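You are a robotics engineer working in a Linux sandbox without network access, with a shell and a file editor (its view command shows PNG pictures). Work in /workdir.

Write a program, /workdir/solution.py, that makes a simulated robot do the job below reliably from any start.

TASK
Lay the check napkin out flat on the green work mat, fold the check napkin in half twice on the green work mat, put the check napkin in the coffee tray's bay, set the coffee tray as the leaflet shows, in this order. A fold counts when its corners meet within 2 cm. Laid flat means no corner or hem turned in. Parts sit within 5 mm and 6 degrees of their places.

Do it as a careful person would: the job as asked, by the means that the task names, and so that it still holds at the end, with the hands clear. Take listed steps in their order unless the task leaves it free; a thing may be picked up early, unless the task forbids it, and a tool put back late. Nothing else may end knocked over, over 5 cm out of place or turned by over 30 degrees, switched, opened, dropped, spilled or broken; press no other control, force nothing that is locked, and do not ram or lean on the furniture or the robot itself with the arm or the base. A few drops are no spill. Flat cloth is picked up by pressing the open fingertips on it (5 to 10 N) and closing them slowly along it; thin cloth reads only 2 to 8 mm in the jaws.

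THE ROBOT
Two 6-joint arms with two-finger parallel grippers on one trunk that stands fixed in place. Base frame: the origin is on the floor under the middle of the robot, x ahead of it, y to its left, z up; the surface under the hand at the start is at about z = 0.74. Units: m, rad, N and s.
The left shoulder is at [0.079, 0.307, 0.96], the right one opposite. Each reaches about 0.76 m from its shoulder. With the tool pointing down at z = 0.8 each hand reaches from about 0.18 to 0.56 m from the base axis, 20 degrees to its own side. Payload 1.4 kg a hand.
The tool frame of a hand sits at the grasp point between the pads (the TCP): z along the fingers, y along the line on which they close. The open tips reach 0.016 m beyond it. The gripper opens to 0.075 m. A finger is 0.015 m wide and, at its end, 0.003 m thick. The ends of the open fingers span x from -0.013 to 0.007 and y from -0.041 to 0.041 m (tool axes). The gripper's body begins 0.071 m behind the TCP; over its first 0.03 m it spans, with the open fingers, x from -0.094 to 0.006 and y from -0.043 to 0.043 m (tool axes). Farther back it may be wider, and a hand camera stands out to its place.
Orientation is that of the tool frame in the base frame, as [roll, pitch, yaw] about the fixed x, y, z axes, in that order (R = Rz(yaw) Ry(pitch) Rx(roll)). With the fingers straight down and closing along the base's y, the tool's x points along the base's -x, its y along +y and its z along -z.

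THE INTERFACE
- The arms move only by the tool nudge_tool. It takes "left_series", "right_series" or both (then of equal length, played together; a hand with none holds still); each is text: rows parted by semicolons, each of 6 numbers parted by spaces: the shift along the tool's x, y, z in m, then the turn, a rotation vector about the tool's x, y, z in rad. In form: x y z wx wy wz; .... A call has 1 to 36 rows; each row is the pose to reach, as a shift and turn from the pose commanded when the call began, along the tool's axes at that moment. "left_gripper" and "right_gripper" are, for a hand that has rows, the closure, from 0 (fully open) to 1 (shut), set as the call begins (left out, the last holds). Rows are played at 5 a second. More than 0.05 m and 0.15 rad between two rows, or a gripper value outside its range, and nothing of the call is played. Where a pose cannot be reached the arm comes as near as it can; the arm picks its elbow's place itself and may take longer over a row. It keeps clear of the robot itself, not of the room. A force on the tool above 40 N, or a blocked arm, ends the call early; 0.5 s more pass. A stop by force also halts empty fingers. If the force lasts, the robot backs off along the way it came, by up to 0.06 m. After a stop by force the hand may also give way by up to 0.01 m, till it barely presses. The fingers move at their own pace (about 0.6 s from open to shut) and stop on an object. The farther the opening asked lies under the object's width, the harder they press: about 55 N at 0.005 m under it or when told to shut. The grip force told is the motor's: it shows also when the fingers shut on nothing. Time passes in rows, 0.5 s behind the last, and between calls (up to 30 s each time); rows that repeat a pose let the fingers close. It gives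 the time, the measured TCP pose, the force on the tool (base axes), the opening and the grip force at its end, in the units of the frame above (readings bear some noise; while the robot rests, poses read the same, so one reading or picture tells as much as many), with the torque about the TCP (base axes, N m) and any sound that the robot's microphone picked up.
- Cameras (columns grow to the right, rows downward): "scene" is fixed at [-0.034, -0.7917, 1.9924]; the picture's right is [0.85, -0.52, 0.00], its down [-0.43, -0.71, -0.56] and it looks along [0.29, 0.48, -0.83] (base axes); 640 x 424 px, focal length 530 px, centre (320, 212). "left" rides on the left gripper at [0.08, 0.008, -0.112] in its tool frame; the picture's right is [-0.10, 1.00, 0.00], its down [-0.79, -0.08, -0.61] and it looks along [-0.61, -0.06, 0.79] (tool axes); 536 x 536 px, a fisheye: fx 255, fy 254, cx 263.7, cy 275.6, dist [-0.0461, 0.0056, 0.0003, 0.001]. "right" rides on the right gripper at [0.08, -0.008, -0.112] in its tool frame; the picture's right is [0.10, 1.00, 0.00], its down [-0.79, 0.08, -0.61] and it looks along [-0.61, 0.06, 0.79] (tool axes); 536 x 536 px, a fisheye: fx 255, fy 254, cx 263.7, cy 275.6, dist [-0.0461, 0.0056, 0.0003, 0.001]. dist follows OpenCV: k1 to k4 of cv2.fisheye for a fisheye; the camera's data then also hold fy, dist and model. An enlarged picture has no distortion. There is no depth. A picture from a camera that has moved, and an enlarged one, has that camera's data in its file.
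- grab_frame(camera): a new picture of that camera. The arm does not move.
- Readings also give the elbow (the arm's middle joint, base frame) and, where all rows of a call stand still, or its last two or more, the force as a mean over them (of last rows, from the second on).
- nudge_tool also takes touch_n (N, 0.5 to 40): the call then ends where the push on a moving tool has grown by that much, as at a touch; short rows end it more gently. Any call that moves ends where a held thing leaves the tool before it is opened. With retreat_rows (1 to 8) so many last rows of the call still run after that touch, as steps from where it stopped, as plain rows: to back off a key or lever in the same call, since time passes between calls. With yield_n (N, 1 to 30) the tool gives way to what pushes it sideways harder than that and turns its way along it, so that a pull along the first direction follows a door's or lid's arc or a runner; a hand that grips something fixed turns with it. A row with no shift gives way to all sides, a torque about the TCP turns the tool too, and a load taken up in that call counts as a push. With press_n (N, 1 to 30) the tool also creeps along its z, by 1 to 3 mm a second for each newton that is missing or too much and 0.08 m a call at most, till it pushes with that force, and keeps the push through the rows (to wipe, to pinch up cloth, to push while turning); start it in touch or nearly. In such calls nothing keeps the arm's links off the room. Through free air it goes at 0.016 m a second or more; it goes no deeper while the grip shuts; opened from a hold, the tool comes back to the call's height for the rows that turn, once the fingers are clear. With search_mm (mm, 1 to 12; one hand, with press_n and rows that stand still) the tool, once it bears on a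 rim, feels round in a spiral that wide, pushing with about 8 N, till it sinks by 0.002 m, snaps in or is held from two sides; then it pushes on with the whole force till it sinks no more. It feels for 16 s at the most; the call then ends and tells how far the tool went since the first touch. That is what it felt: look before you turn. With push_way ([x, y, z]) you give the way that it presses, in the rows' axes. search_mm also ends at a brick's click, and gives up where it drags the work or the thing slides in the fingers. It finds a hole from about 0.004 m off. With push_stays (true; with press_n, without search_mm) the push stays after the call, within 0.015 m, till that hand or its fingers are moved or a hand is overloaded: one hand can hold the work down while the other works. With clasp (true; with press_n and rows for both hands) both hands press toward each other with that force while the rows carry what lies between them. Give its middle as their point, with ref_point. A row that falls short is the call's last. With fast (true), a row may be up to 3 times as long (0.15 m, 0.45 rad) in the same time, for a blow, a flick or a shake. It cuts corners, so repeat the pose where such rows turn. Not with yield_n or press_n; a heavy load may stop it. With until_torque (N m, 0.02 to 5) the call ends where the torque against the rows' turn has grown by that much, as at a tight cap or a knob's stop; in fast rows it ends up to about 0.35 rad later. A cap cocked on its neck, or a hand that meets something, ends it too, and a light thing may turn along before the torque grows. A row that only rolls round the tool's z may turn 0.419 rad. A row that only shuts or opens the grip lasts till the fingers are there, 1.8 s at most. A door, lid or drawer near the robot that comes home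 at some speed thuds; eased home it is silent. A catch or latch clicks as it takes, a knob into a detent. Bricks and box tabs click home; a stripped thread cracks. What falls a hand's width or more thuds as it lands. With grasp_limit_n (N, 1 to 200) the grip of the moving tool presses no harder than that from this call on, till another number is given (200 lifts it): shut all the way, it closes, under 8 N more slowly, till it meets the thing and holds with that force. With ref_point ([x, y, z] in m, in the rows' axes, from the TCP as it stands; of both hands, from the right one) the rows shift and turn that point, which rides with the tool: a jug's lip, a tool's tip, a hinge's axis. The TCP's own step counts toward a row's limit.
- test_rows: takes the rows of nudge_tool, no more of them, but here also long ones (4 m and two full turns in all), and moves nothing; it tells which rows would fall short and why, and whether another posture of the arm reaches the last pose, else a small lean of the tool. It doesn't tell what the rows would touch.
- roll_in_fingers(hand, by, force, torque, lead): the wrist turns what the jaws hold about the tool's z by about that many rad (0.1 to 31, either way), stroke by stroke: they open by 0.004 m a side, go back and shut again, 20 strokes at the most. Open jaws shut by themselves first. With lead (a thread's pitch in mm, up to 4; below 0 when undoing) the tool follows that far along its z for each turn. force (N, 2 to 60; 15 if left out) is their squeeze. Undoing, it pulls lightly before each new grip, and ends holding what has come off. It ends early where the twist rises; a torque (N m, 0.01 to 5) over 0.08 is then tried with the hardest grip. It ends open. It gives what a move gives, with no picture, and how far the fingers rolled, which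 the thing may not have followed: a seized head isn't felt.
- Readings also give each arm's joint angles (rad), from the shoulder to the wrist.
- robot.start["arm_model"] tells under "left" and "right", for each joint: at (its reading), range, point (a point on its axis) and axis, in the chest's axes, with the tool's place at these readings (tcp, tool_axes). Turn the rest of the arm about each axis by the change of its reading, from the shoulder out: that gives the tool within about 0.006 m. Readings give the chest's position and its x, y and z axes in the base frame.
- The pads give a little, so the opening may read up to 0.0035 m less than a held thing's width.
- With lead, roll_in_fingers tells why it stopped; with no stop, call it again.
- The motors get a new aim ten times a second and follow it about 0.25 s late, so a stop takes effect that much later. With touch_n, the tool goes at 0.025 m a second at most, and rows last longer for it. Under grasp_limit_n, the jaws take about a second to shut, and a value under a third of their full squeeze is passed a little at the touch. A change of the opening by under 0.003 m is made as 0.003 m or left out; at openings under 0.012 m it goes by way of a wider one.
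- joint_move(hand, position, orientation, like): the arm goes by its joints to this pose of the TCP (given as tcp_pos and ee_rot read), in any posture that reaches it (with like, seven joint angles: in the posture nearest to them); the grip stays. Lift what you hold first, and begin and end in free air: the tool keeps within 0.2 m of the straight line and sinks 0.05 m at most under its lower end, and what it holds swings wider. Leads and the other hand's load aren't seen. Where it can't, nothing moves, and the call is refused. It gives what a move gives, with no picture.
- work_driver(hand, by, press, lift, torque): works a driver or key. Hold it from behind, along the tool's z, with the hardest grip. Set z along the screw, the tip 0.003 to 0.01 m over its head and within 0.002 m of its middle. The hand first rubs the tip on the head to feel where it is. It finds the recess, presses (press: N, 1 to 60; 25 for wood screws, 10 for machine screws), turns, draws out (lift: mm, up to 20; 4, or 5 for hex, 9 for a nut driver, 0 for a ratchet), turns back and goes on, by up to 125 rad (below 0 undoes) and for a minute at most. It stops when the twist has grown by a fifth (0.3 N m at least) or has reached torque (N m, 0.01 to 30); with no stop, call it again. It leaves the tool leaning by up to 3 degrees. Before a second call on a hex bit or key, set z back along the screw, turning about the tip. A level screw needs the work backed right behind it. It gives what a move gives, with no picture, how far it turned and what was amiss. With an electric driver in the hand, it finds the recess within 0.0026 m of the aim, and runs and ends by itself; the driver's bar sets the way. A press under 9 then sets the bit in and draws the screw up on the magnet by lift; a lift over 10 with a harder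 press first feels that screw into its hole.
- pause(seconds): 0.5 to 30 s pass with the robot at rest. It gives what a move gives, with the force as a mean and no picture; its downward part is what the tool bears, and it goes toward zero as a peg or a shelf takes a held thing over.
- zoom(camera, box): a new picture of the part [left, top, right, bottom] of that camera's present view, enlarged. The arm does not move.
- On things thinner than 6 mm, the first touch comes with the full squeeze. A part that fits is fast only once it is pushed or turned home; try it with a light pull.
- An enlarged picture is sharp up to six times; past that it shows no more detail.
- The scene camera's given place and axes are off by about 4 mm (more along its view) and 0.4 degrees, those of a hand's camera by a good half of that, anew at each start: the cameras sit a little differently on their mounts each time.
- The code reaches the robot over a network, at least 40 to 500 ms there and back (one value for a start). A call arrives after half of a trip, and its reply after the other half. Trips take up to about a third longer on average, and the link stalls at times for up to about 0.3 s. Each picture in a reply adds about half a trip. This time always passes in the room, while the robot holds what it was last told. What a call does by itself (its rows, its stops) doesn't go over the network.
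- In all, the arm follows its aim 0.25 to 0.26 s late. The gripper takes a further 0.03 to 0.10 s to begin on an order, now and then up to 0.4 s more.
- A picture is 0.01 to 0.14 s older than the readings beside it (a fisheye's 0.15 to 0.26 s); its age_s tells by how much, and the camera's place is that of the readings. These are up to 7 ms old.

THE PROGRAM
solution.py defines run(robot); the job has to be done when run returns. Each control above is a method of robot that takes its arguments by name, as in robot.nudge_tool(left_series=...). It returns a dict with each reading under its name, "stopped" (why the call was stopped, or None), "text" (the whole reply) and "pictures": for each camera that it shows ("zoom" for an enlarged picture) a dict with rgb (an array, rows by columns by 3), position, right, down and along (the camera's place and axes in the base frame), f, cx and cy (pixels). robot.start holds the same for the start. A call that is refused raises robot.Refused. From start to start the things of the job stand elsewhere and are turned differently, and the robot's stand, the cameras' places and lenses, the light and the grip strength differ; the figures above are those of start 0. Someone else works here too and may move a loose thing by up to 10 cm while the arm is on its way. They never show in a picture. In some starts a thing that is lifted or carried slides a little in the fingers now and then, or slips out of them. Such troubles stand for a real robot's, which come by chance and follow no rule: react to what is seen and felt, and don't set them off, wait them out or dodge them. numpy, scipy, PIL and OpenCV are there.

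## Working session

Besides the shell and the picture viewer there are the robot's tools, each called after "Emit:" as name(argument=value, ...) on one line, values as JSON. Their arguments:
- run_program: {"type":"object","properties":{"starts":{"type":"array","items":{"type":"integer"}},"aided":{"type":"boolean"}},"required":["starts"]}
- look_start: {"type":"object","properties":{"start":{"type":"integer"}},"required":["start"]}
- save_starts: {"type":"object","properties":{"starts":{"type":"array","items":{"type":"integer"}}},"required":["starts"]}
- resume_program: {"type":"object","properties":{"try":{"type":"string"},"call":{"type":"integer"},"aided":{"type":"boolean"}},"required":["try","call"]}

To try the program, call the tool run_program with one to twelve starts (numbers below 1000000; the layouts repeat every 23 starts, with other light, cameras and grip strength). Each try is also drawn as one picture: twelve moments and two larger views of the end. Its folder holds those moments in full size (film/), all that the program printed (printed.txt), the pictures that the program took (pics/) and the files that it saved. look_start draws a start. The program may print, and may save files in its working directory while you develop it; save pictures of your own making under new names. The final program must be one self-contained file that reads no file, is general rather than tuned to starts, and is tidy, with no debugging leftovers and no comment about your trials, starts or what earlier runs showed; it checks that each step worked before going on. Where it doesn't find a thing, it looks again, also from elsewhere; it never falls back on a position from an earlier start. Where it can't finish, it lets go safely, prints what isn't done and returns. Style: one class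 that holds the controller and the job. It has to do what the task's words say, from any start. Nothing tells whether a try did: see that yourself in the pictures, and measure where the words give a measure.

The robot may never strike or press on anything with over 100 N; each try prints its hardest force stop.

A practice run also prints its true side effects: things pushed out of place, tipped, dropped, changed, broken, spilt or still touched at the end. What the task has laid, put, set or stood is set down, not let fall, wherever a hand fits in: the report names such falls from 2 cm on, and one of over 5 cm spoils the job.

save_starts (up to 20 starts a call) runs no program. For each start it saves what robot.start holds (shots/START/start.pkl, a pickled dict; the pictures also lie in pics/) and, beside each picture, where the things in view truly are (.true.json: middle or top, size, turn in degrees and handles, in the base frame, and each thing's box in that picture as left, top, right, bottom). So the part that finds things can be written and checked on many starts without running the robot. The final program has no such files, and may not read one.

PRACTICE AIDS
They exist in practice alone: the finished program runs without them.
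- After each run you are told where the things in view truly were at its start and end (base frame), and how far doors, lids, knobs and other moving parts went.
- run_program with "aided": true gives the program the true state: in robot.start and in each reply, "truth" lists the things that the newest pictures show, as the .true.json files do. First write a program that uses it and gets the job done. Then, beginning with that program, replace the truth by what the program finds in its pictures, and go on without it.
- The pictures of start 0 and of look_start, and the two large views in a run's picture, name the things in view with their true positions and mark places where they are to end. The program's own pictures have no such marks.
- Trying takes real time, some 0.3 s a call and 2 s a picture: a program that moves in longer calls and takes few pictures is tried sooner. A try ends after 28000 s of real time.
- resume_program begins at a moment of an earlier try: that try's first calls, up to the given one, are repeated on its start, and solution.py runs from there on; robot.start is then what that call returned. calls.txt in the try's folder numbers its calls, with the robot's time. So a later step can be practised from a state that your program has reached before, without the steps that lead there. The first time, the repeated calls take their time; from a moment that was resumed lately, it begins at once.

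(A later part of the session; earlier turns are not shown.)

```bash
cd /workdir; cat src/a_head.py src/b_geom.py src/c_tray.py
```

```text
"""Lay a napkin flat, fold it twice, put it in the coffee tray's bay and set the tray.

Lengths are in metres. Headings and leans given as plain numbers are in degrees. A hand's pose
is (place of the fingertips, tool axes), both in the base frame and corrected by the calibration.
"""
from itertools import permutations, product

import cv2
import numpy as np
from scipy.ndimage import binary_fill_holes, map_coordinates
from scipy.optimize import least_squares
from scipy.spatial.transform import Rotation

HANDS = ("left", "right")
SIDE = {"left": 1, "right": -1}
UP = np.array([0.0, 0.0, 1.0])
TABLE = 0.74
CLEAR = TABLE + 0.115           # fingertips at this height pass over everything on the mat
MAT_DEPTH = 0.51

# The arms.
TIP = 0.016                     # from the TCP to the fingertips
JAW = 0.075
JOINTS = [0, 1, 3, 4, 5, 6]     # the readings also list a joint that never moves
STIFFNESS = np.array([80.0, 80.0, 80.0, 10.0, 10.0, 10.0])
FRICTION_LAG = np.array([0.004, 0.013, 0.010, 0.008, 0.005, 0.007])
# Balls (x, y, z, radius) that cover a hand, from the fingertips and in the tool's axes.
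BULK = np.array([[-0.015, 0, -0.04, 0.028], [-0.065, 0, -0.085, 0.035], [-0.044, 0, -0.1, 0.055],
                 [-0.06, 0.035, -0.11, 0.035], [-0.06, -0.035, -0.11, 0.035], [-0.044, 0, -0.16, 0.045],
                 [-0.044, 0, -0.21, 0.055], [0.08, 0, -0.128, 0.028]])
# How far off an arm may be: its joints, its fingertips at the home pose, its camera's mount.
ARM_SPREAD = np.array([0.008, 0.012, 0.016, 0.05, 0.025, 0.04] + [0.003] * 6)

# The coffee tray, in its own frame: x from its middle toward the cork insert.
TRAY_HALF = np.array([0.215, 0.125])
BAY = -0.095
BAY_FLOOR = TABLE + 0.006
CORK_TOP = TABLE + 0.018
CORK_SPAN = (0.020, 0.208, 0.118)
HOLES = {"far left": (0.155, 0.075, 0.023), "far middle": (0.155, 0.0, 0.028),
         "far right": (0.155, -0.075, 0.023), "near left": (0.065, 0.075, 0.026),
         "near middle": (0.065, 0.0, 0.022), "near right": (0.065, -0.075, 0.026)}
CROCKERY_HALF = np.array([0.18, 0.095])


NAPKIN = 0.328
CHECK = 0.0296                  # the period of its pattern
PINCH = 0.04                    # the jaws' opening that takes up one layer
STUB = 0.04                     # from a corner to a pinch on its hem; nearer, the corner curls
SCOOP = 0.054                   # the jaws' opening that takes all layers at an edge
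PLEAT = 0.049                   # how much of the cloth they gather there
CELL = 0.002                    # of the maps in which it is measured

# ---------------------------------------------------------------- geometry

def rotation(vector):
    return Rotation.from_rotvec(vector).as_matrix()


def rotation_vector(matrix):
    return Rotation.from_matrix(matrix).as_rotvec()


def about_z(degrees):
    return rotation(np.multiply.outer(np.radians(degrees), UP))


def length(vector):
    return np.linalg.norm(vector, axis=-1)


def unit(vector):
    return vector / (length(vector)[..., None] + 1e-12)


def way(degrees):
    """The level unit vector with this heading."""
    return np.stack([np.cos(np.radians(degrees)), np.sin(np.radians(degrees))], -1)


def heading_of(vector):
    return np.degrees(np.arctan2(vector[..., 1], vector[..., 0]))


def wrap(degrees):
    return (degrees + 180) % 360 - 180


def at_height(place, z):
    place = np.asarray(place, float)[..., :2]
    return np.concatenate([place, np.zeros_like(place[..., :1]) + np.asarray(z)[..., None]], -1)


def placed(pose, points):
    """Points of a thing's own frame in the base frame, for its pose (x, y, heading)."""
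    return pose[:2] + np.asarray(points, float)[..., :2] @ about_z(pose[2])[:2, :2].T


def unplaced(pose, points):
    """Points of the base frame in a thing's own frame."""
    return (np.asarray(points, float)[..., :2] - pose[:2]) @ about_z(pose[2])[:2, :2]


def pointing(heading, lean=0.0, tilt=0.0):
    """Tool axes: fingers down and closing across the heading; the tips lean ahead and tilt left."""
    return (about_z(heading) @ rotation([np.radians(tilt), 0, 0]) @ rotation([0, -np.radians(lean), 0])
            @ np.diag([-1.0, 1.0, -1.0]))


def standing(place, z, heading, lean=0.0, tilt=0.0):
    """The pose in which the lowest edge of the fingertips stands z above the table at a place."""
    axes = pointing(heading, lean, tilt)
    return at_height(place, TABLE + z) - 0.005 * min(1, lean / 10) * axes[:, 0], axes


def forward(arm, joints):
    """TCP, tool axes, joint points and joint axes as the motors read them, for rows of angles."""
    turn = np.tile(np.eye(3), (len(joints), 1, 1))
    shift = np.zeros((len(joints), 3))
    points, axes = [], []
    for axis, point, angle in zip(arm["axis"], arm["point"], (joints - arm["at"]).T):
        points.append(turn @ point + shift)
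        axes.append(turn @ axis)
        step = rotation(angle[:, None] * axis)
        shift = shift + np.einsum("nij,nj->ni", turn, point - step @ point)
        turn = turn @ step
    return turn @ arm["tcp"] + shift, turn @ arm["axes"], np.stack(points, 1), np.stack(axes, 1)


def true_pose(arm, joints, error):
    """Fingertips, tool axes and Jacobian, given the joints' offsets and the arm's shift."""
    tcp, axes, points, joint_axes = forward(arm, joints + error[:6])
    tip = tcp + TIP * axes[:, :, 2]
    return tip + error[6:9], axes, np.concatenate([np.cross(joint_axes, tip[:, None] - points), joint_axes], 2)


def inverse(arm, tips, axes):
    """Joint angles for rows of poses, and which of them the arm reaches with room to spare."""
    tips, axes = np.reshape(tips, (-1, 3)), np.reshape(axes, (-1, 3, 3))
    bearing = heading_of(tips - arm["point"][0])
    joints = np.tile([0, 0.5, 1.5, 0.8, 1.57, 0], (len(tips), 1))
    joints[:, 0] = np.radians(bearing) * arm["axis"][0, 2]
    roll = np.radians(wrap(heading_of(axes[:, :, 1]) - 90 - bearing))
    joints[:, 5] = -np.clip(roll, -2, 2) * np.sign(arm["axis"][5] @ arm["axes"][:, 2])
    weight = np.array([1, 1, 1, 0.2, 0.2, 0.2])
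    for _ in range(14):
        tip, now, jacobian = true_pose(arm, joints, arm["error"])
        miss = np.c_[tips - tip, rotation_vector(axes @ now.transpose(0, 2, 1))] * weight
        if length(miss).max() < 3e-5:
            break
        jacobian = jacobian * weight
        normal = jacobian @ jacobian.transpose(0, 2, 1) + 1e-5 * np.eye(6)
        step = np.linalg.solve(normal, jacobian @ miss[..., None])[..., 0]
        step *= np.minimum(1, 0.5 / (np.abs(step).max(1, keepdims=True) + 1e-9))
        joints = np.clip(joints + step, arm["low"], arm["high"])
    return joints, length(miss) < 4e-4


def leaning_inverse(arm, tips, axes):
    """As inverse, but the tool leans away from the shoulder as far as each pose needs."""
    joints, reached = inverse(arm, tips, axes)
    short = np.flatnonzero(~reached)
    if len(short):
        angles = np.radians(np.arange(3, 76, 3))
        across = unit(np.cross(tips[short] - arm["point"][0], UP))
        leans = rotation((across[:, None] * angles[:, None]).reshape(-1, 3))
        found, good = inverse(arm, np.repeat(tips[short], len(angles), 0),
                              leans @ np.repeat(axes[short], len(angles), 0))
        good = good.reshape(len(short), -1)
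        joints[short] = found.reshape(len(short), -1, 6)[np.arange(len(short)), good.argmax(1)]
        reached[short] = good.any(1)
    return joints, reached


# ---------------------------------------------------------------- pictures

def project(view, points):
    """Pixels (column, row) of points; far outside the picture where the lens can't see them."""
    local = (np.asarray(points, float) - view["position"]) @ view["axes"].T
    radius = np.hypot(local[..., 0], local[..., 1]) + 1e-12
    angle = np.arctan2(radius, local[..., 2])
    if "dist" in view:
        spread = angle * np.polyval(np.r_[view["dist"][::-1], 1], angle ** 2)
        spread = np.where(spread < 0.98 * len(view["rgb"]) / 2 / view["f"], spread, 50)
    else:
        spread = np.tan(np.minimum(angle, 1.5))
    focal = np.array([view["f"], view.get("fy", view["f"])])
    return local[..., :2] * (spread / radius)[..., None] * focal + [view["cx"], view["cy"]]


def sample(image, pixels):
    return map_coordinates(image, np.moveaxis(pixels, -1, 0)[::-1], order=1)


def shifted(view, change, pivot):
    """The view with its camera turned about the pivot by change[:3] and moved by change[3:]."""
    turn = rotation(change[:3])
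    return {**view, "axes": view["axes"] @ turn.T,
            "position": pivot + turn @ (view["position"] - pivot) + change[3:]}


def grid(middle, half, cell):
    """Level places round a middle; x grows with the row and y with the column."""
    xs, ys = (np.arange(-round(h / cell), round(h / cell) + 1) * cell for h in np.ones(2) * half)
    return np.stack(np.meshgrid(xs + middle[0], ys + middle[1], indexing="ij"), -1)


def from_above(view, places, z):
    """The colours that the view shows at a grid of places on one level; black where unseen."""
    pixels = project(view, at_height(places, z)).astype(np.float32)
    return cv2.remap(view["rgb"], pixels, None, cv2.INTER_LINEAR).astype(np.float32)


def tints(rgb):
    """Red and blue against green, as logarithms: they change little with the light's strength."""
    logs = np.log(rgb.astype(np.float32) + 8)
    return logs[..., 0] - logs[..., 1], logs[..., 2] - logs[..., 1]


def best_match(image, places, pattern, half, headings, margin):
    """Score and pose (x, y, heading) at which a pattern, a function of own places, fits best."""
    cell = places[1, 0, 0] - places[0, 0, 0]
    inside = ((places > places[0, 0] + margin) & (places < places[-1, -1] - margin)).all(-1)
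    own = grid((0, 0), half, cell)
    best = (-1.0, None)
    for heading in headings:
        value = pattern(own @ about_z(heading)[:2, :2])
        known = ~np.isnan(value)
        value = np.where(known, value - np.nanmean(value), 0).astype(np.float32)
        mask = known.astype(np.float32)
        total, squares, overlap = (cv2.filter2D(a, -1, b, borderType=cv2.BORDER_CONSTANT) for a, b
                                   in ((image, mask), (image ** 2, mask), (image, value)))
        spread = np.maximum(squares - total ** 2 / mask.sum(), 0.01 * mask.sum() * image.var())
        score = inside * overlap / np.sqrt(spread * (value ** 2).sum() + 1e-9)
        peak = np.unravel_index(score.argmax(), score.shape)
        if score[peak] > best[0]:
            best = (score[peak], np.r_[places[peak], heading])
    return best


def edge_profiles(image, view, points, outward, reach):
    """Each outline point's pixel, the picture's direction across it, and the values that way."""
    pixels = project(view, points)
    along = project(view, points + 1e-3 * np.cross(outward, UP)) - pixels
    across = unit(along[:, ::-1] * [1, -1])
    across *= np.sign(((project(view, points + 1e-3 * outward) - pixels) * across).sum(1))[:, None]
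    offsets = np.arange(-reach, reach + 0.01, 0.25)
    return pixels, across, offsets, sample(image, pixels[:, None] + offsets[:, None] * across[:, None])


# ---------------------------------------------------------------- finding the trays and the mat

def cork_pattern(own):
    """One on the cork and zero in its holes and round it, with the cork's middle as origin."""
    near, far, half = CORK_SPAN
    x, y = own[..., 0] + (near + far) / 2, own[..., 1]
    beyond = np.maximum(np.maximum(near - x, x - far), np.abs(y) - half)
    value = beyond < 0
    for hole_x, hole_y, radius in HOLES.values():
        value &= np.hypot(x - hole_x, y - hole_y) > 0.9 * radius
    return np.where(beyond < 0.016, value, np.nan)


def cork_outline():
    """Points on the holes' rims and on the cork's free edge, and the way off the cork at each."""
    ring = way(np.arange(0, 360, 12))
    points = [np.array(hole[:2]) + hole[2] * ring for hole in HOLES.values()]
    across = np.arange(-0.105, 0.106, 0.0075)
    points.append(np.c_[np.full_like(across, CORK_SPAN[0]), across])
    return np.vstack(points), np.vstack([-ring] * len(HOLES) + [np.tile([-1, 0], (len(across), 1))])


def corkness(rgb):
    return np.clip(rgb[..., 0] - 0.6 * rgb[..., 2], 0, None)


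def search_cork(view, middle, half, headings):
    """Score and rough pose of the coffee tray near a place."""
    places = grid(middle, np.asarray(half) + 0.15, 0.005)
    image = corkness(from_above(view, places, CORK_TOP))
    score, pose = best_match(image, places, cork_pattern, 0.175, headings, margin=0.15)
    return score, np.r_[placed(pose, [-np.mean(CORK_SPAN[:2]), 0]), pose[2]]


def fit_cork(view, tray, pivot, leeway):
    """The camera's change that lays the cork's outline on its edges, its covariance, the share
    of the outline that was found, and the median miss in pixels."""
    own, outward = cork_outline()
    points = at_height(placed(tray, own), CORK_TOP)
    outward = at_height(outward, 0.0) @ about_z(tray[2]).T
    image = corkness(view["rgb"])
    scale = view["f"] / length(points.mean(0) - view["position"])
    leeway = np.r_[leeway, 0.5]     # the last unknown: how many pixels the bright cork blooms
    change = np.zeros(7)
    for reach in (0.009, 0.006, 0.004, 0.002, 0.001):
        pixels, across, offsets, values = edge_profiles(
            image, shifted(view, change[:6], pivot), points, outward, max(reach * scale, 1.5) + 1.5)
        level = np.percentile(values[:, 0], 80)
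        fall = values[:, :-4] - values[:, 4:]
        edge = (fall[:, 1:-1] >= fall[:, :-2]) & (fall[:, 1:-1] > fall[:, 2:])
        edge &= (fall[:, 1:-1] > 0.06 * level) & (values[:, :-6] > 0.65 * level)
        seen = edge.any(1)
        if seen.mean() < 0.15:
            return change[:6], np.eye(6), 0.0, np.inf
        edges = (pixels + offsets[3:-3][edge.argmax(1)][:, None] * across)[seen]

        def misses(change):
            off = project(shifted(view, change[:6], pivot), points[seen]) - edges
            return np.r_[(off * across[seen]).sum(1) + change[6], change / leeway]

        fit = least_squares(misses, change, loss="cauchy", f_scale=0.7, x_scale=leeway, max_nfev=15)
        change = fit.x
    miss = np.abs(fit.fun[:-7])
    covariance = np.linalg.inv(fit.jac.T @ fit.jac)[:6, :6]
    return change[:6], covariance, (miss < 0.8).sum() / len(seen), np.median(miss)


def greenness(rgb):
    red, blue = tints(rgb)
    return np.clip(np.minimum(-(red + blue) / 2, -2 * red), 0, 0.2)


def crockery_pattern(own):
    beyond = (np.abs(own) - CROCKERY_HALF).max(-1)
    return np.where(beyond < 0.025, beyond > 0, np.nan)


def survey_mat(views, tray):
    """The x of the mat's near edge, and the crockery tray's pose and score."""
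    places = grid((0.5, 0.15), (0.45, 0.65), 0.005)
    green = np.max([greenness(from_above(view, places, TABLE + 0.003)) for view in views], 0)
    profile = np.percentile(green[:, np.abs(places[0, :, 1] - 0.05) < 0.4], 80, axis=1)
    near = places[(np.convolve(profile > 0.5 * profile.max(), np.ones(4))[3:] == 4).argmax(), 0, 0] - 0.0025
    on_mat = (places[..., 0] > near) & (places[..., 0] < near + MAT_DEPTH) & ~within(tray, TRAY_HALF + 0.02, places)
    white = np.max([from_above(view, places, TABLE + 0.003).min(-1) for view in views], 0)
    lure = np.where(on_mat, green + 0.1 * (1 - np.minimum(white / 160, 1)), 0.15).astype(np.float32)
    score, crockery = best_match(lure, places, crockery_pattern, 0.24, np.arange(-30, 31, 3), 0.1)
    return near, crockery, score
```

```bash
cd /workdir; cat src/d_napkin.py src/k_motion.py
```

```text
# ---------------------------------------------------------------- finding the napkin

def disc(radius):
    size = 2 * int(round(radius / CELL)) + 1
    return cv2.getStructuringElement(cv2.MORPH_ELLIPSE, (size, size))


def grown(mask, radius):
    """The mask grown by a radius, or shrunk where that is negative."""
    change = cv2.dilate if radius > 0 else cv2.erode
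    return change(mask.astype(np.uint8), disc(abs(radius))) > 0


def blurred(image, sigma):
    return cv2.GaussianBlur(image.astype(np.float32), (0, 0), sigma / CELL)


def unhidden(view, points):
    """Which points lie in the picture and clear of the camera's own gripper."""
    pixels = project(view, points)
    free = ((pixels > 0) & (pixels < np.array(view["rgb"].shape[1::-1]) - 1)).all(-1)
    if "hand" in view:
        tip, axes = view["hand"]
        eye = (view["position"] - tip) @ axes
        rays = (points - view["position"]) @ axes
        x, y, _ = np.moveaxis(eye + rays * (-eye[2] / np.maximum(rays[..., 2:], 1e-3)), -1, 0)
        beside = np.abs(y) - view["opening"] / 2
        past = 0.009 - x
        free &= (past < 0) | (beside > 0.006 + 0.7 * past) | ((beside < -0.004 - 0.1 * past) & (past < 0.1))
    return free


def cloth_mask(rgb, free):
    """The largest patch of red and white check on the green mat."""
    green = free & (greenness(rgb) > 0.06)
    if green.sum() < 500:
        return np.zeros_like(free)
    red, blue = (tint - np.median(tint[green]) for tint in tints(rgb))
    light = free * rgb[..., 0] / np.median(rgb[green, 0])
    spots = (red - blurred(np.clip(red, 0.25, 1), 0.008) > 0.1) & (red > 0.5) & (red + 2 * blue > 0.4)
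    spots = grown(grown(spots & (light > 0.55), -0.002), 0.002)
    white = (light > 1.35) | (free & (rgb[..., 0] > 245))
    rough = grown(spots, 0.026) & (red > 0.12) & (white | ((light > 0.5) & (red > 0.3)))
    count, labels = cv2.connectedComponents(grown(grown(rough, -0.004), 0.004).astype(np.uint8))
    votes = np.bincount(labels[spots], minlength=count + 1)[1:]
    if votes.max() < 40:
        return np.zeros_like(free)
    rough = binary_fill_holes(grown(grown(rough & grown(labels == 1 + votes.argmax(), 0.008), 0.004), -0.004))
    halfway = sum(change(rgb[..., 0], disc(0.008)) for change in (cv2.erode, cv2.dilate)) / 2
    mask = binary_fill_holes(grown(rough, -0.004) | (rough & (rgb[..., 0] > halfway)))
    return blurred(mask, 0.002) > 0.5


def within(pose, half, places):
    """Which places lie in a rectangle of these half sides."""
    return (np.abs(unplaced(pose, places)) < half).all(-1)


def weave_of(rgb, mask, places):
    """A complex field: its angle is four times the weave's heading, its size tells how plain
    the check is there (near one where the cloth lies flat)."""
    weight = blurred(mask, 0.016) + 1e-3
    red = tints(rgb)[0]
    red = mask * (red - blurred(mask * red, 0.016) / weight)
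    headings = np.arange(0, 180, 7.5)
    phases = [2 * np.pi / CHECK * places @ way(heading) for heading in headings]
    waves = np.array([np.hypot(blurred(red * np.cos(p), 0.016), blurred(red * np.sin(p), 0.016)) for p in phases])
    pairs = waves[:12] * waves[12:]
    field = np.tensordot(np.exp(4j * np.radians(headings[:12])), pairs, 1)
    return field / (0.55 * blurred(red ** 2, 0.016) * weight + 1e-6)


def read_napkin(view, middle, off_limits, half=0.29):
    """What a view shows of the napkin round a place, or None. Off_limits lists rectangles."""
    places = grid(middle, half, CELL)
    rgb = from_above(view, places, TABLE + 0.002)
    free = unhidden(view, at_height(places, TABLE))
    for pose, sides in off_limits:
        free &= ~within(pose, sides, places)
    mask = cloth_mask(rgb, free) & free
    contours = cv2.findContours(mask.astype(np.uint8), cv2.RETR_EXTERNAL, cv2.CHAIN_APPROX_NONE)[0]
    if mask.sum() * CELL ** 2 < 0.003:
        return None
    cells = max(contours, key=len)[:, 0, ::-1]
    free[[0, -1]] = free[:, [0, -1]] = False
    return {"places": places, "rgb": rgb, "free": free, "mask": mask, "outline": places[tuple(cells.T)],
            "cut": grown(~free, 0.004)[tuple(cells.T)], "middle": places[mask].mean(0),
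            "area": mask.sum() * (CELL / NAPKIN) ** 2, "weave": weave_of(rgb, mask, places),
            "depth": cv2.distanceTransform(mask.astype(np.uint8), cv2.DIST_L2, 5) * CELL - CELL / 2}


def looked_up(napkin, name, places):
    """The values of one of the napkin's maps at places."""
    cells = np.rint((places - napkin["places"][0, 0]) / CELL).astype(int)
    return napkin[name][tuple(np.moveaxis(np.clip(cells, 0, len(napkin["mask"]) - 1), -1, 0))]


def tips_of(napkin):
    """The outline's outer vertices, anticlockwise."""
    hull = cv2.convexHull(napkin["outline"].astype(np.float32))
    return cv2.approxPolyDP(hull, 0.007, True)[:, 0].astype(float)


def hems_of(napkin):
    """Stretches of the outline along which the cloth lies flat with its weave running that way.
    Gives the worth of each and, near its two ends, a place to pinch and the hem's heading there;
    the cloth lies to the left of that heading."""
    hems, outline = [], napkin["outline"]
    for start, end in permutations(tips_of(napkin), 2):
        span, along = length(end - start), unit(end - start)
        inward = along @ about_z(-90)[:2, :2]
        ahead, deep = (outline - start) @ along, (outline - start) @ inward
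        if not 0.6 * NAPKIN < span < 1.15 * NAPKIN or deep.min() < -0.04:
            continue
        run = np.arange(0, span, CELL)
        line = start + run[:, None] * along
        depths = np.arange(-0.042, 0.04, CELL / 2)
        inset = depths[looked_up(napkin, "mask", line[:, None] + depths[:, None] * inward).argmax(1)]
        edge = line + np.convolve(np.pad(inset, 10, "edge"), np.full(21, 1 / 21), "valid")[:, None] * inward
        headings = heading_of(np.gradient(edge, axis=0))
        weave = looked_up(napkin, "weave", edge + 0.02 * inward) * np.exp(-4j * np.radians(headings))
        fit = (weave / np.maximum(np.abs(weave), 0.6)).real - 0.04 * np.maximum(np.abs(wrap(headings - heading_of(along))) - 12, 0)
        # The sides that meet the hem tell where its corners are, even if these are turned in.
        first, last = (2 * outermost(ahead[deep < 0.045]) - outermost(ahead[deep < 0.09]) for outermost in (np.min, np.max))
        ends = [np.where((run > 0.02) & (run < span - 0.02), np.minimum(fit, 0.5) - 15 * np.abs(run - wanted), -9).argmax()
                for wanted in (min(first, 0) + STUB, max(last, span) - STUB)]
        if fit[ends].min() > 0 and ends[1] - ends[0] > 0.16 / CELL:
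            worth = (run[ends[1]] - run[ends[0]]) * (fit[ends].min() + np.maximum(fit, 0).mean()) / 2
            hems.append((worth, [(edge[i] + 0.008 * inward, headings[i] + np.degrees(np.angle(weave[i])) / 4) for i in ends]))
    return sorted(hems, key=lambda hem: -hem[0])


def quadrangle(napkin):
    """The four corners (anticlockwise) where the outline's sides meet, how far the cloth falls
    short of each, and how far the outline strays from its sides."""
    outline = napkin["outline"]
    corners = cv2.boxPoints(cv2.minAreaRect(outline.astype(np.float32))).astype(float)
    corners = corners[np.argsort(heading_of(corners - corners.mean(0)))]
    for _ in range(2):
        sides = np.roll(corners, -1, 0) - corners
        normals = unit(sides) @ about_z(90)[:2, :2]
        offsets = outline[:, None] - corners
        off, run = (offsets * normals).sum(2), (offsets * unit(sides)).sum(2)
        inner = (run > 0.02) & (run < length(sides) - 0.02) & (np.abs(off).argmin(1)[:, None] == range(4))
        if inner.sum(0).min() < 8:
            return corners, np.ones(4), 1.0
        lines = np.array([cv2.fitLine(outline[own].astype(np.float32), cv2.DIST_L1, 0, 1e-4, 1e-4)[:, 0]
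                          for own in inner.T], float)
        normals = lines[:, :2] @ about_z(90)[:2, :2]
        levels = (normals * lines[:, 2:]).sum(1)
        corners = np.array([np.linalg.lstsq(normals[[i - 1, i]], levels[[i - 1, i]], rcond=None)[0] for i in range(4)])
    return corners, length(outline[:, None] - corners).min(0), np.abs(off[inner]).max()


def side_middles(napkin):
    corners = quadrangle(napkin)[0]
    return (corners + np.roll(corners, 1, 0)) / 2


def halving_thread(napkin, heading):
    """Both ends, the right one first, of the thread that halves the napkin and runs about this
    way. It is followed by the pattern, so that skew and wrinkles don't mislead."""
    places, mask = napkin["places"], napkin["mask"]
    red = tints(napkin["rgb"])[0]
    red = mask * (red - blurred(mask * red, 0.016) / (blurred(mask, 0.016) + 1e-3))
    rate = 2 * np.pi / CHECK
    across = max(way(heading + 90 + np.arange(-8, 8.1, 0.5)),
                 key=lambda direction: abs((red * np.exp(-1j * rate * places @ direction)).sum()))
    wave = red * np.exp(-1j * rate * places @ across)
    wave = (blurred(wave.real, 0.016) + 1j * blurred(wave.imag, 0.016)) / wave.sum()
    counted = {**napkin, "count": places @ across + np.angle(wave) / rate}
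    outline = napkin["outline"]
    count = looked_up(counted, "count", outline)
    aside = (outline - napkin["middle"]) @ way(heading)
    ahead = (outline - napkin["middle"]) @ across
    half = np.mean([np.median(count[(np.abs(aside) < 0.09) & (side * ahead > 0)]) for side in (-1, 1)])
    return [outline[(side * aside > 0) & (np.abs(count - half) < 0.008)].mean(0) for side in (-1, 1)]


def shift_between(before, after, place, reach=0.04):
    """How far the cloth round a place lies shifted in a later reading, and the share that fits."""
    def marks(napkin, places):
        red = tints(looked_up(napkin, "rgb", places))[0]
        mask = looked_up(napkin, "mask", places)
        return (mask * (1 + 0.25 * np.tanh((red - np.median(red[mask])) / 0.15)) if mask.any() else mask).astype(np.float32)

    small, large = grid(place, 0.19, CELL), grid(place, 0.19 + reach, CELL)
    old, new = marks(before, small), marks(after, large)
    old_free, new_free = (looked_up(n, "free", p).astype(np.float32) for n, p in ((before, small), (after, large)))
    weight = old_free * (0.06 + np.exp(-(length(small - place) / 0.07) ** 2)).astype(np.float32)
    squares, overlap, count = (cv2.matchTemplate(a * new_free, b * weight, cv2.TM_CCORR) for a, b in
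                               ((new ** 2, 1), (new, old), (1, old ** 2)))
    shifts = grid((0, 0), reach, CELL)
    fit = 2 * overlap / (squares + count + 0.02 * (weight * old ** 2).sum() + 1e-6)
    merit = fit - length(shifts) ** 2 * 10
    near = np.maximum(merit - merit.max() + 0.004, 0) * (length(shifts - shifts.reshape(-1, 2)[merit.argmax()]) < 0.005)
    return np.tensordot(near, shifts, 2) / near.sum(), fit.flat[merit.argmax()]

class Trouble(Exception):
    """A step did not work."""


class CoffeeJob:
    """Controls the two arms and does the job."""

    def __init__(self, robot):
        self.robot = robot
        self.reply = robot.start
        self.arms = {hand: self.make_arm(hand) for hand in HANDS}
        self.mounts = {hand: self.mount(hand, robot.start["pictures"][hand]) for hand in HANDS}
        self.goal = {}
        self.sightings = []     # of the cork insert; the calibration rests on them
        self.trays = []         # each pose in which the coffee tray was seen, the present one last
        self.tray_moved = True
        self.mat_edge = None
        self.crockery = None
        for hand in HANDS:
            self.take_reading_as_goal(hand)

    # ------------------------------------------------------------ moving

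    def make_arm(self, hand):
        model, chest = self.reply["arm_model"][hand], np.array(self.reply["chest position"])
        limits = np.array(model["range"])[JOINTS]
        arm = {"at": np.array(model["at"])[JOINTS], "axis": unit(np.array(model["axis"])[JOINTS]),
               "point": np.array(model["point"])[JOINTS] + chest, "tcp": model["tcp"] + chest,
               "axes": Rotation.from_matrix(np.transpose(model["tool_axes"])).as_matrix(),
               "low": limits[:, 0] + [0.1, 0.1, 0.45, 0.1, 0.1, 0.06],
               "high": limits[:, 1] - [0.1, 0.1, 0.1, 0.07, 0.1, 0.06], "error": np.zeros(12)}
        return {**arm, "home": inverse(arm, [0.35, 0.3 * SIDE[hand], 0.9], pointing(0))[0]}

    def shoulder(self, hand):
        return self.arms[hand]["point"][0, :2]

    def reading(self, hand):
        """Joint angles, TCP and tool axes as the motors tell them."""
        return (np.array(self.reply[f"{hand}_joint angles"])[JOINTS],
                np.array(self.reply[f"{hand}_tcp_pos"]),
                Rotation.from_euler("xyz", self.reply[f"{hand}_ee_rot"]).as_matrix())

    def corrected(self, hand, reading, error):
        joints, tcp, axes = reading
        model_tcp, model_axes = forward(self.arms[hand], joints[None])[:2]
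        tip, true_axes, _ = true_pose(self.arms[hand], joints[None], error)
        return tip[0] + tcp - model_tcp[0], true_axes[0] @ model_axes[0].T @ axes

    def pose(self, hand):
        return self.corrected(hand, self.reading(hand), self.arms[hand]["error"])

    def width(self, hand):
        return self.reply[f"{hand}_grip_width"]

    def take_reading_as_goal(self, hand):
        joints, tcp, axes = self.reading(hand)
        self.arms[hand].update(joints=joints, sent=joints, aim=(tcp, axes), lag=np.zeros(6))
        self.goal[hand] = self.pose(hand)

    def move(self, paths, pace=0.045, hold=0, opening=None, push=None, **options):
        """Lead hands through poses, in step with each other. Paths maps a hand to one pose or to
        a list; opening maps a hand to its jaws' width; push to a force that it ends with."""
        paths = {h: path if isinstance(path, list) else [path] for h, path in paths.items()}
        rows = {hand: [self.goal[hand]] for hand in paths}
        for targets in zip(*paths.values()):
            legs = [(rows[hand][-1], target) for hand, target in zip(paths, targets)]
            turns = [rotation_vector(start[1].T @ end[1]) for start, end in legs]
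            count = int(np.ceil(max(1, *(length(end[0] - start[0]) / pace for start, end in legs),
                                    *(length(turn) / 0.13 for turn in turns))))
            for hand, (start, end), turn in zip(paths, legs, turns):
                rows[hand] += [(start[0] + share * (end[0] - start[0]), start[1] @ rotation(share * turn))
                               for share in np.arange(1, count + 1) / count]
        plans = {hand: leaning_inverse(self.arms[hand], *map(np.array, zip(*rows[hand][1:])))
                 for hand in paths}
        if not all(reached.all() for _, reached in plans.values()):
            raise Trouble("a pose is out of reach")
        series = {}
        for hand, (joints, _) in plans.items():
            arm, series[hand] = self.arms[hand], []
            for row in joints:
                arm["lag"] = np.clip(arm["lag"] + row - arm["joints"], -FRICTION_LAG, FRICTION_LAG)
< truncated lines 281-313 >
...           arm.update(sent=joints[-1], aim=(tcp[-1], axes[-1]))
            self.reply = self.robot.nudge_tool(**options)
            if self.reply["stopped"] or any("out of reach" in key for key in self.reply):
                for hand in series:
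                    self.take_reading_as_goal(hand)
                if slips and "left the tool" in (self.reply["stopped"] or ""):
                    self.pr("SLIP")
                    return self.play({hand: [joints[-1]] for hand, joints in fine.items()})
                raise Trouble(self.reply["stopped"] or "an arm fell short")

    def jaws(self, opening, rows=1, **options):
        self.play({hand: [self.arms[hand]["sent"]] * rows for hand in opening}, opening, **options)

    def settle(self, hands, within=0.002, tries=3):
        """Work against the joints' friction till the fingertips stand over their goals."""
        for _ in range(tries):
            series = {}
            for hand in hands:
                arm, (tip, axes) = self.arms[hand], self.pose(hand)
                want, want_axes, jacobian = (x[0] for x in true_pose(arm, arm["joints"][None], arm["error"]))
                if length((want - tip) * [1, 1, 0.4]) > within:
                    miss = np.linalg.solve(jacobian.T, np.r_[want - tip, rotation_vector(want_axes @ axes.T)])
                    trail = (arm["sent"] - arm["joints"] + miss) * np.sign(miss)
                    lag = np.sign(miss) * np.clip(trail, 0.7 * FRICTION_LAG, 3 * FRICTION_LAG)
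                    arm["lag"] = np.where(np.abs(miss) > 0.002, lag, arm["sent"] - arm["joints"])
                    series[hand] = [arm["joints"] + arm["lag"]]
            if not series:
                return
            self.play(series)

    def raised(self, hand, z=CLEAR):
        tip, axes = self.goal[hand]
        return at_height(tip, max(tip[2], z)), axes

    def travel(self, targets, height=CLEAR, **options):
        """Go up, across and down to poses."""
        self.move({hand: [self.raised(hand, height), (at_height(tip, max(tip[2], height)), axes), (tip, axes)]
                   for hand, (tip, axes) in targets.items()}, **options)

    def parked(self, hand):
        return at_height(self.shoulder(hand) + 0.24 * way(35 * SIDE[hand]), 0.97), pointing(20 * SIDE[hand], 10)

    def stance(self, hand, place, headings, heights=(TABLE, CLEAR), lean_cost=0.7, most_lean=45):
        """The cheapest (heading, lean) in which the hand reaches a place at these heights, or None.
        Headings holds (heading, cost) pairs."""
        bearing = heading_of(place[:2] - self.shoulder(hand))
        options = sorted((cost + lean_cost * lean + 0.1 * abs(wrap(heading - bearing)), wrap(heading), lean)
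                         for heading, cost in headings if abs(wrap(heading - bearing)) < 108
                         for lean in range(0, most_lean + 1, 5))
        if not options:
            return None
        axes = np.array([pointing(heading, lean - 5) for _, heading, lean in options])   # pressing bends the wrist
        good = np.all([inverse(self.arms[hand], np.tile(at_height(place, z), (len(axes), 1)), axes)[1]
                       for z in heights], 0)
        return options[good.argmax()][1:] if good.any() else None

    def room(self, poses):
        """How far the arms in these poses stay from each other and from the crockery."""
        balls = []
        for hand, (tip, axes) in poses.items():
            joints = leaning_inverse(self.arms[hand], tip[None], axes[None])[0]
            tip, axes, _ = true_pose(self.arms[hand], joints, self.arms[hand]["error"])
            elbow, wrist = forward(self.arms[hand], joints)[2][0, 2:4]
            balls.append(np.r_[np.c_[tip + BULK[:, :3] @ axes[0].T, BULK[:, 3]],
                               np.c_[np.linspace(elbow, wrist, 6), np.full(6, 0.045)]])
        every = np.vstack(balls)
        beyond = np.c_[np.abs(unplaced(self.crockery, every)) - CROCKERY_HALF + 0.02, every[:, 2] - TABLE - 0.082]
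        gaps = [length(np.maximum(beyond, 0)) - every[:, 3]]
        gaps += [length(a[:, None, :3] - b[:, :3]) - a[:, None, 3] - b[:, 3] for a, b in permutations(balls, 2)]
        return min(gap.min() for gap in gaps)

    # ------------------------------------------------------------ looking

    def look(self, camera):
        """A new view, taken at rest; a hand camera's place is corrected by the calibration."""
        for _ in range(4):
            picture = self.robot.grab_frame(camera=camera)["pictures"][camera]
            view = {**picture, "camera": camera,
                    "axes": np.array([picture[axis] for axis in ("right", "down", "along")])}
            if camera == "scene":
                return view
            view.update(reading=self.reading(camera), opening=self.width(camera), mount=self.mount(camera, picture))
            if length(view["mount"][0] - self.mounts[camera][0]) < 0.001:
                break
            self.reply = self.robot.pause(seconds=0.5)
        return self.calibrated(view)

    def mount(self, hand, picture):
        """Where a hand's camera sits, from the fingertips and in the tool's axes."""
        _, tcp, axes = self.reading(hand)
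        return ((picture["position"] - tcp) @ axes - [0, 0, TIP],
                np.array([picture[axis] for axis in ("right", "down", "along")]) @ axes)

    def calibrated(self, view):
        hand = view["camera"]
        if hand == "scene":
            return view
        error = self.arms[hand]["error"]
        tip, axes = self.corrected(hand, view["reading"], error)
        return {**view, "hand": (tip, axes), "position": tip + axes @ (view["mount"][0] + error[9:]),
                "axes": view["mount"][1] @ axes.T}

    def viewpoint(self, hand, place, z=1.03, back=0.10, turn=0.0):
        """A pose from which the hand's camera sees a place clear of the fingers."""
        offset = place[:2] - self.shoulder(hand)
        reach = np.clip(length(offset) - back, 0.2, 0.42)
        lean = 20 + 60 * max(0, length(offset) - back - reach)
        return (at_height(self.shoulder(hand) + reach * unit(offset), z),
                pointing(heading_of(offset) + turn, min(lean, 45)))

    @property
    def tray(self):
        return self.trays[-1]

    def cork_middle(self):
        return placed(self.tray, [np.mean(CORK_SPAN[:2]), 0])

    def sight_tray(self, view, guess=None):
        """Find the cork insert in a view and add that to the calibration. Gives the coffee tray's
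        pose as found and the view with its camera fitted to that pose, or None."""
        camera = view["camera"]
        if guess is None and self.trays:
            guess = self.tray
        if guess is None:
            area = (0.65, -0.2), (0.2, 0.35), np.arange(-48, 49, 4)
        else:
            area = placed(guess, [np.mean(CORK_SPAN[:2]), 0]), (0.13, 0.13), guess[2] + np.arange(-32, 33, 4)
        known = camera == "scene" or any(s["camera"] == camera for s in self.sightings)
        trials = [view] if known else [shifted(view, np.r_[np.radians(tilt) * view["axes"][0], 0, 0, 0],
                                               view["hand"][0]) for tilt in (-8, -4, 0, 4, 8)]
        (score, tray), trial = max(((search_cork(t, *area), t) for t in trials), key=lambda r: r[0][0])
        if score < 0.33:
            return None
        if camera == "scene":
            pivot, frame = at_height(tray, CORK_TOP), np.eye(3)
            leeway, noise = [0.002, 0.002, 0.1, 0.03, 0.03, 0.001], [1, 1, 0.008, 0.01, 0.01, 1]
        else:
            frame = trial["axes"].T @ view["mount"][1]
            pivot = trial["position"] - frame @ view["mount"][0]
            leeway, noise = [0.03 if known else 0.1] * 2 + [0.1, 0.03, 0.03, 0.015], [0.006] * 3 + [0.0012] * 3
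        change, covariance, share, miss = fit_cork(trial, tray, pivot, np.array(leeway))
        if share < 0.9 - score or share < 0.35 or miss > 0.42:
            return None
        if not self.trays or (known and (length(tray[:2] - self.tray[:2]) > 0.035
                                         or abs(tray[2] - self.tray[2]) > 8)):
            self.tray_moved = True
        if self.tray_moved:
            self.trays.append(tray)
            self.tray_moved = False
        back = about_z(tray[2]).T
        self.sightings.append({
            "camera": camera, "reading": view.get("reading", (pivot, frame)), "tray": len(self.trays) - 1,
            "place": back @ (pivot + change[3:] - at_height(tray, 0.0)),
            "axes": back @ rotation(change[:3]) @ frame,
            "weight": np.linalg.cholesky(np.linalg.inv(4 * covariance + np.diag(np.square(noise)))).T})
        self.calibrate()
        return tray, shifted(trial, change, pivot)

    def calibrate(self):
        """Fit both arms' errors and the coffee tray's poses to the sightings."""
        def misses(state):
            errors, out = dict(zip(HANDS, state[:24].reshape(2, 12))), []
            for arm, error in zip(self.arms.values(), errors.values()):
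                at_home = np.diff(forward(arm, arm["home"] + [0 * error[:6], error[:6]])[0], axis=0)[0]
                out.append((error + np.r_[np.zeros(6), at_home, 0, 0, 0]) / ARM_SPREAD)
            for seen in self.sightings:
                tray, camera = state[24:].reshape(-1, 3)[seen["tray"]], seen["camera"]
                place, axes = seen["reading"][-2:]
                if camera != "scene":
                    place, axes = self.corrected(camera, seen["reading"], errors[camera])
                    place = place + axes @ errors[camera][9:]
                turn = about_z(tray[2])
                out.append(seen["weight"] @ np.r_[rotation_vector(turn @ seen["axes"] @ axes.T),
                                                  turn @ seen["place"] + at_height(tray, 0.0) - place])
            return np.concatenate(out)

        start = np.concatenate([self.arms[hand]["error"] for hand in HANDS] + self.trays)
        scale = np.r_[ARM_SPREAD, ARM_SPREAD, [0.01, 0.01, 2] * len(self.trays)]
        state = least_squares(misses, start, loss="soft_l1", f_scale=2, x_scale=scale, max_nfev=6).x
        self.trays = list(state[24:].reshape(-1, 3))
        for hand, error in zip(HANDS, state[:24].reshape(2, 12)):
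            self.arms[hand]["error"] = error

    def survey(self):
        """Find the coffee tray, the mat and the crockery tray, and calibrate both hands."""
        self.travel({hand: self.parked(hand) for hand in HANDS}, opening=dict.fromkeys(HANDS, JAW))
        views = [self.look("scene")]
        self.sight_tray(views[0])
        for hand, other in (("right", "left"), ("left", "right")):
            for attempt, (z, back, turn) in enumerate(((1.03, 0.14, 15), (0.98, 0.06, -15), (1.06, 0.18, 0),
                                                       (0.98, 0.02, 0), (1.06, 0.24, -25))):
                place = self.cork_middle() if self.trays else np.array([0.65, -0.4 + 0.1 * attempt])
                self.travel({hand: self.viewpoint(hand, place, z, back, turn), other: self.parked(other)}, hold=1)
                views.append(self.look(hand))
                self.sight_tray(views[-1])
                if sum(seen["camera"] == hand for seen in self.sightings) == 2:
                    break
            else:
                raise Trouble(f"the {hand} hand's camera doesn't find the coffee tray")
        for place in ((0.42, 0.25), (0.42, 0.45), (0.5, 0.1)):
            self.travel({"left": self.viewpoint("left", np.array(place))}, hold=1)
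            views.append(self.look("left"))
            self.mat_edge, self.crockery, score = survey_mat([self.calibrated(view) for view in views], self.tray)
            self.pr('MAT',self.mat_edge,self.crockery,score)
            if score > 0.5:
                return
        raise Trouble("the crockery tray isn't found")

    # ------------------------------------------------------------ sliding the coffee tray

    def find_tray(self, hand, guess=None):
        for z, back, turn in ((0.96, 0.12, 0), (1.04, 0.16, 20), (1.04, 0.08, -20)):
            cork = placed(self.tray if guess is None else guess, [np.mean(CORK_SPAN[:2]), 0])
            self.travel({hand: self.viewpoint(hand, cork, z, back, turn)}, hold=1)
            if self.sight_tray(self.look(hand), guess) or self.sight_tray(self.look("scene"), guess):
                return
        raise Trouble("the coffee tray isn't found")

    def rim_grip(self, poses):
        """A place on the bay's rim and the tool's axes, both in the tray's frame, by which the
        right hand can lead the tray through these poses."""
        grips = [((x, side * 0.1215), 0) for x in (-0.06, -0.11, -0.16) for side in (-1, 1)]
        grips += [((-0.2115, 0.0), turn) for turn in (90, -90)]
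        for lean in (0, 10, 20, 30):
            for place, turn in grips:
                tips = [at_height(placed(pose, place), z) for pose in poses for z in (TABLE + 0.008, CLEAR)]
                axes = [pointing(pose[2] + turn, lean) for pose in poses for _ in range(2)]
                if min(tip[0] for tip in tips) > 0.2 and inverse(self.arms["right"], tips, axes)[1].all():
                    return np.array(place), pointing(turn, lean)
        raise Trouble("the coffee tray's rim is out of reach")

    def slide_tray(self, target, within=0.02):
        """Slide the coffee tray over the table by its rim to a pose."""
        hand = "right"
        for _ in range(4):
            if length(self.tray[:2] - target[:2]) < within and abs(self.tray[2] - target[2]) < 8:
                return
            nearer = min(self.tray[0], target[0])
            route = [np.r_[nearer, self.tray[1:]], np.r_[nearer, target[1:]], target]
            place, axes = self.rim_grip([self.tray] + route)

            def on_rim(pose, z=TABLE + 0.0095):
                return at_height(placed(pose, place), z), about_z(pose[2]) @ axes

            self.travel({hand: on_rim(self.tray, TABLE + 0.07), "left": self.parked("left")},
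                        opening={hand: 0.036}, hold=1)
            planned = self.tray
            self.sight_tray(self.look(hand))
            if length(self.tray[:2] - planned[:2]) > 0.02:
                continue
            self.move({hand: [on_rim(self.tray, TABLE + 0.04), on_rim(self.tray)]}, pace=0.02)
            self.settle([hand], within=0.003, tries=2)
            self.jaws({hand: 0}, grasp_limit_n=200)
            if 0.003 < self.width(hand) < 0.012:
                start = self.tray
                steps = np.vstack([np.linspace(a, b, 6)[1:] for a, b in zip([start] + route, route)
                                   if length((b - a) * [1, 1, 0.002]) > 0.005])
                self.move({hand: [on_rim(pose) for pose in steps]}, pace=0.025)
                guess = target
            else:
                guess = self.tray
            self.jaws({hand: 0.03})
            self.tray_moved = True
            self.find_tray(hand, guess)
        raise Trouble("the coffee tray doesn't go where it should")
```

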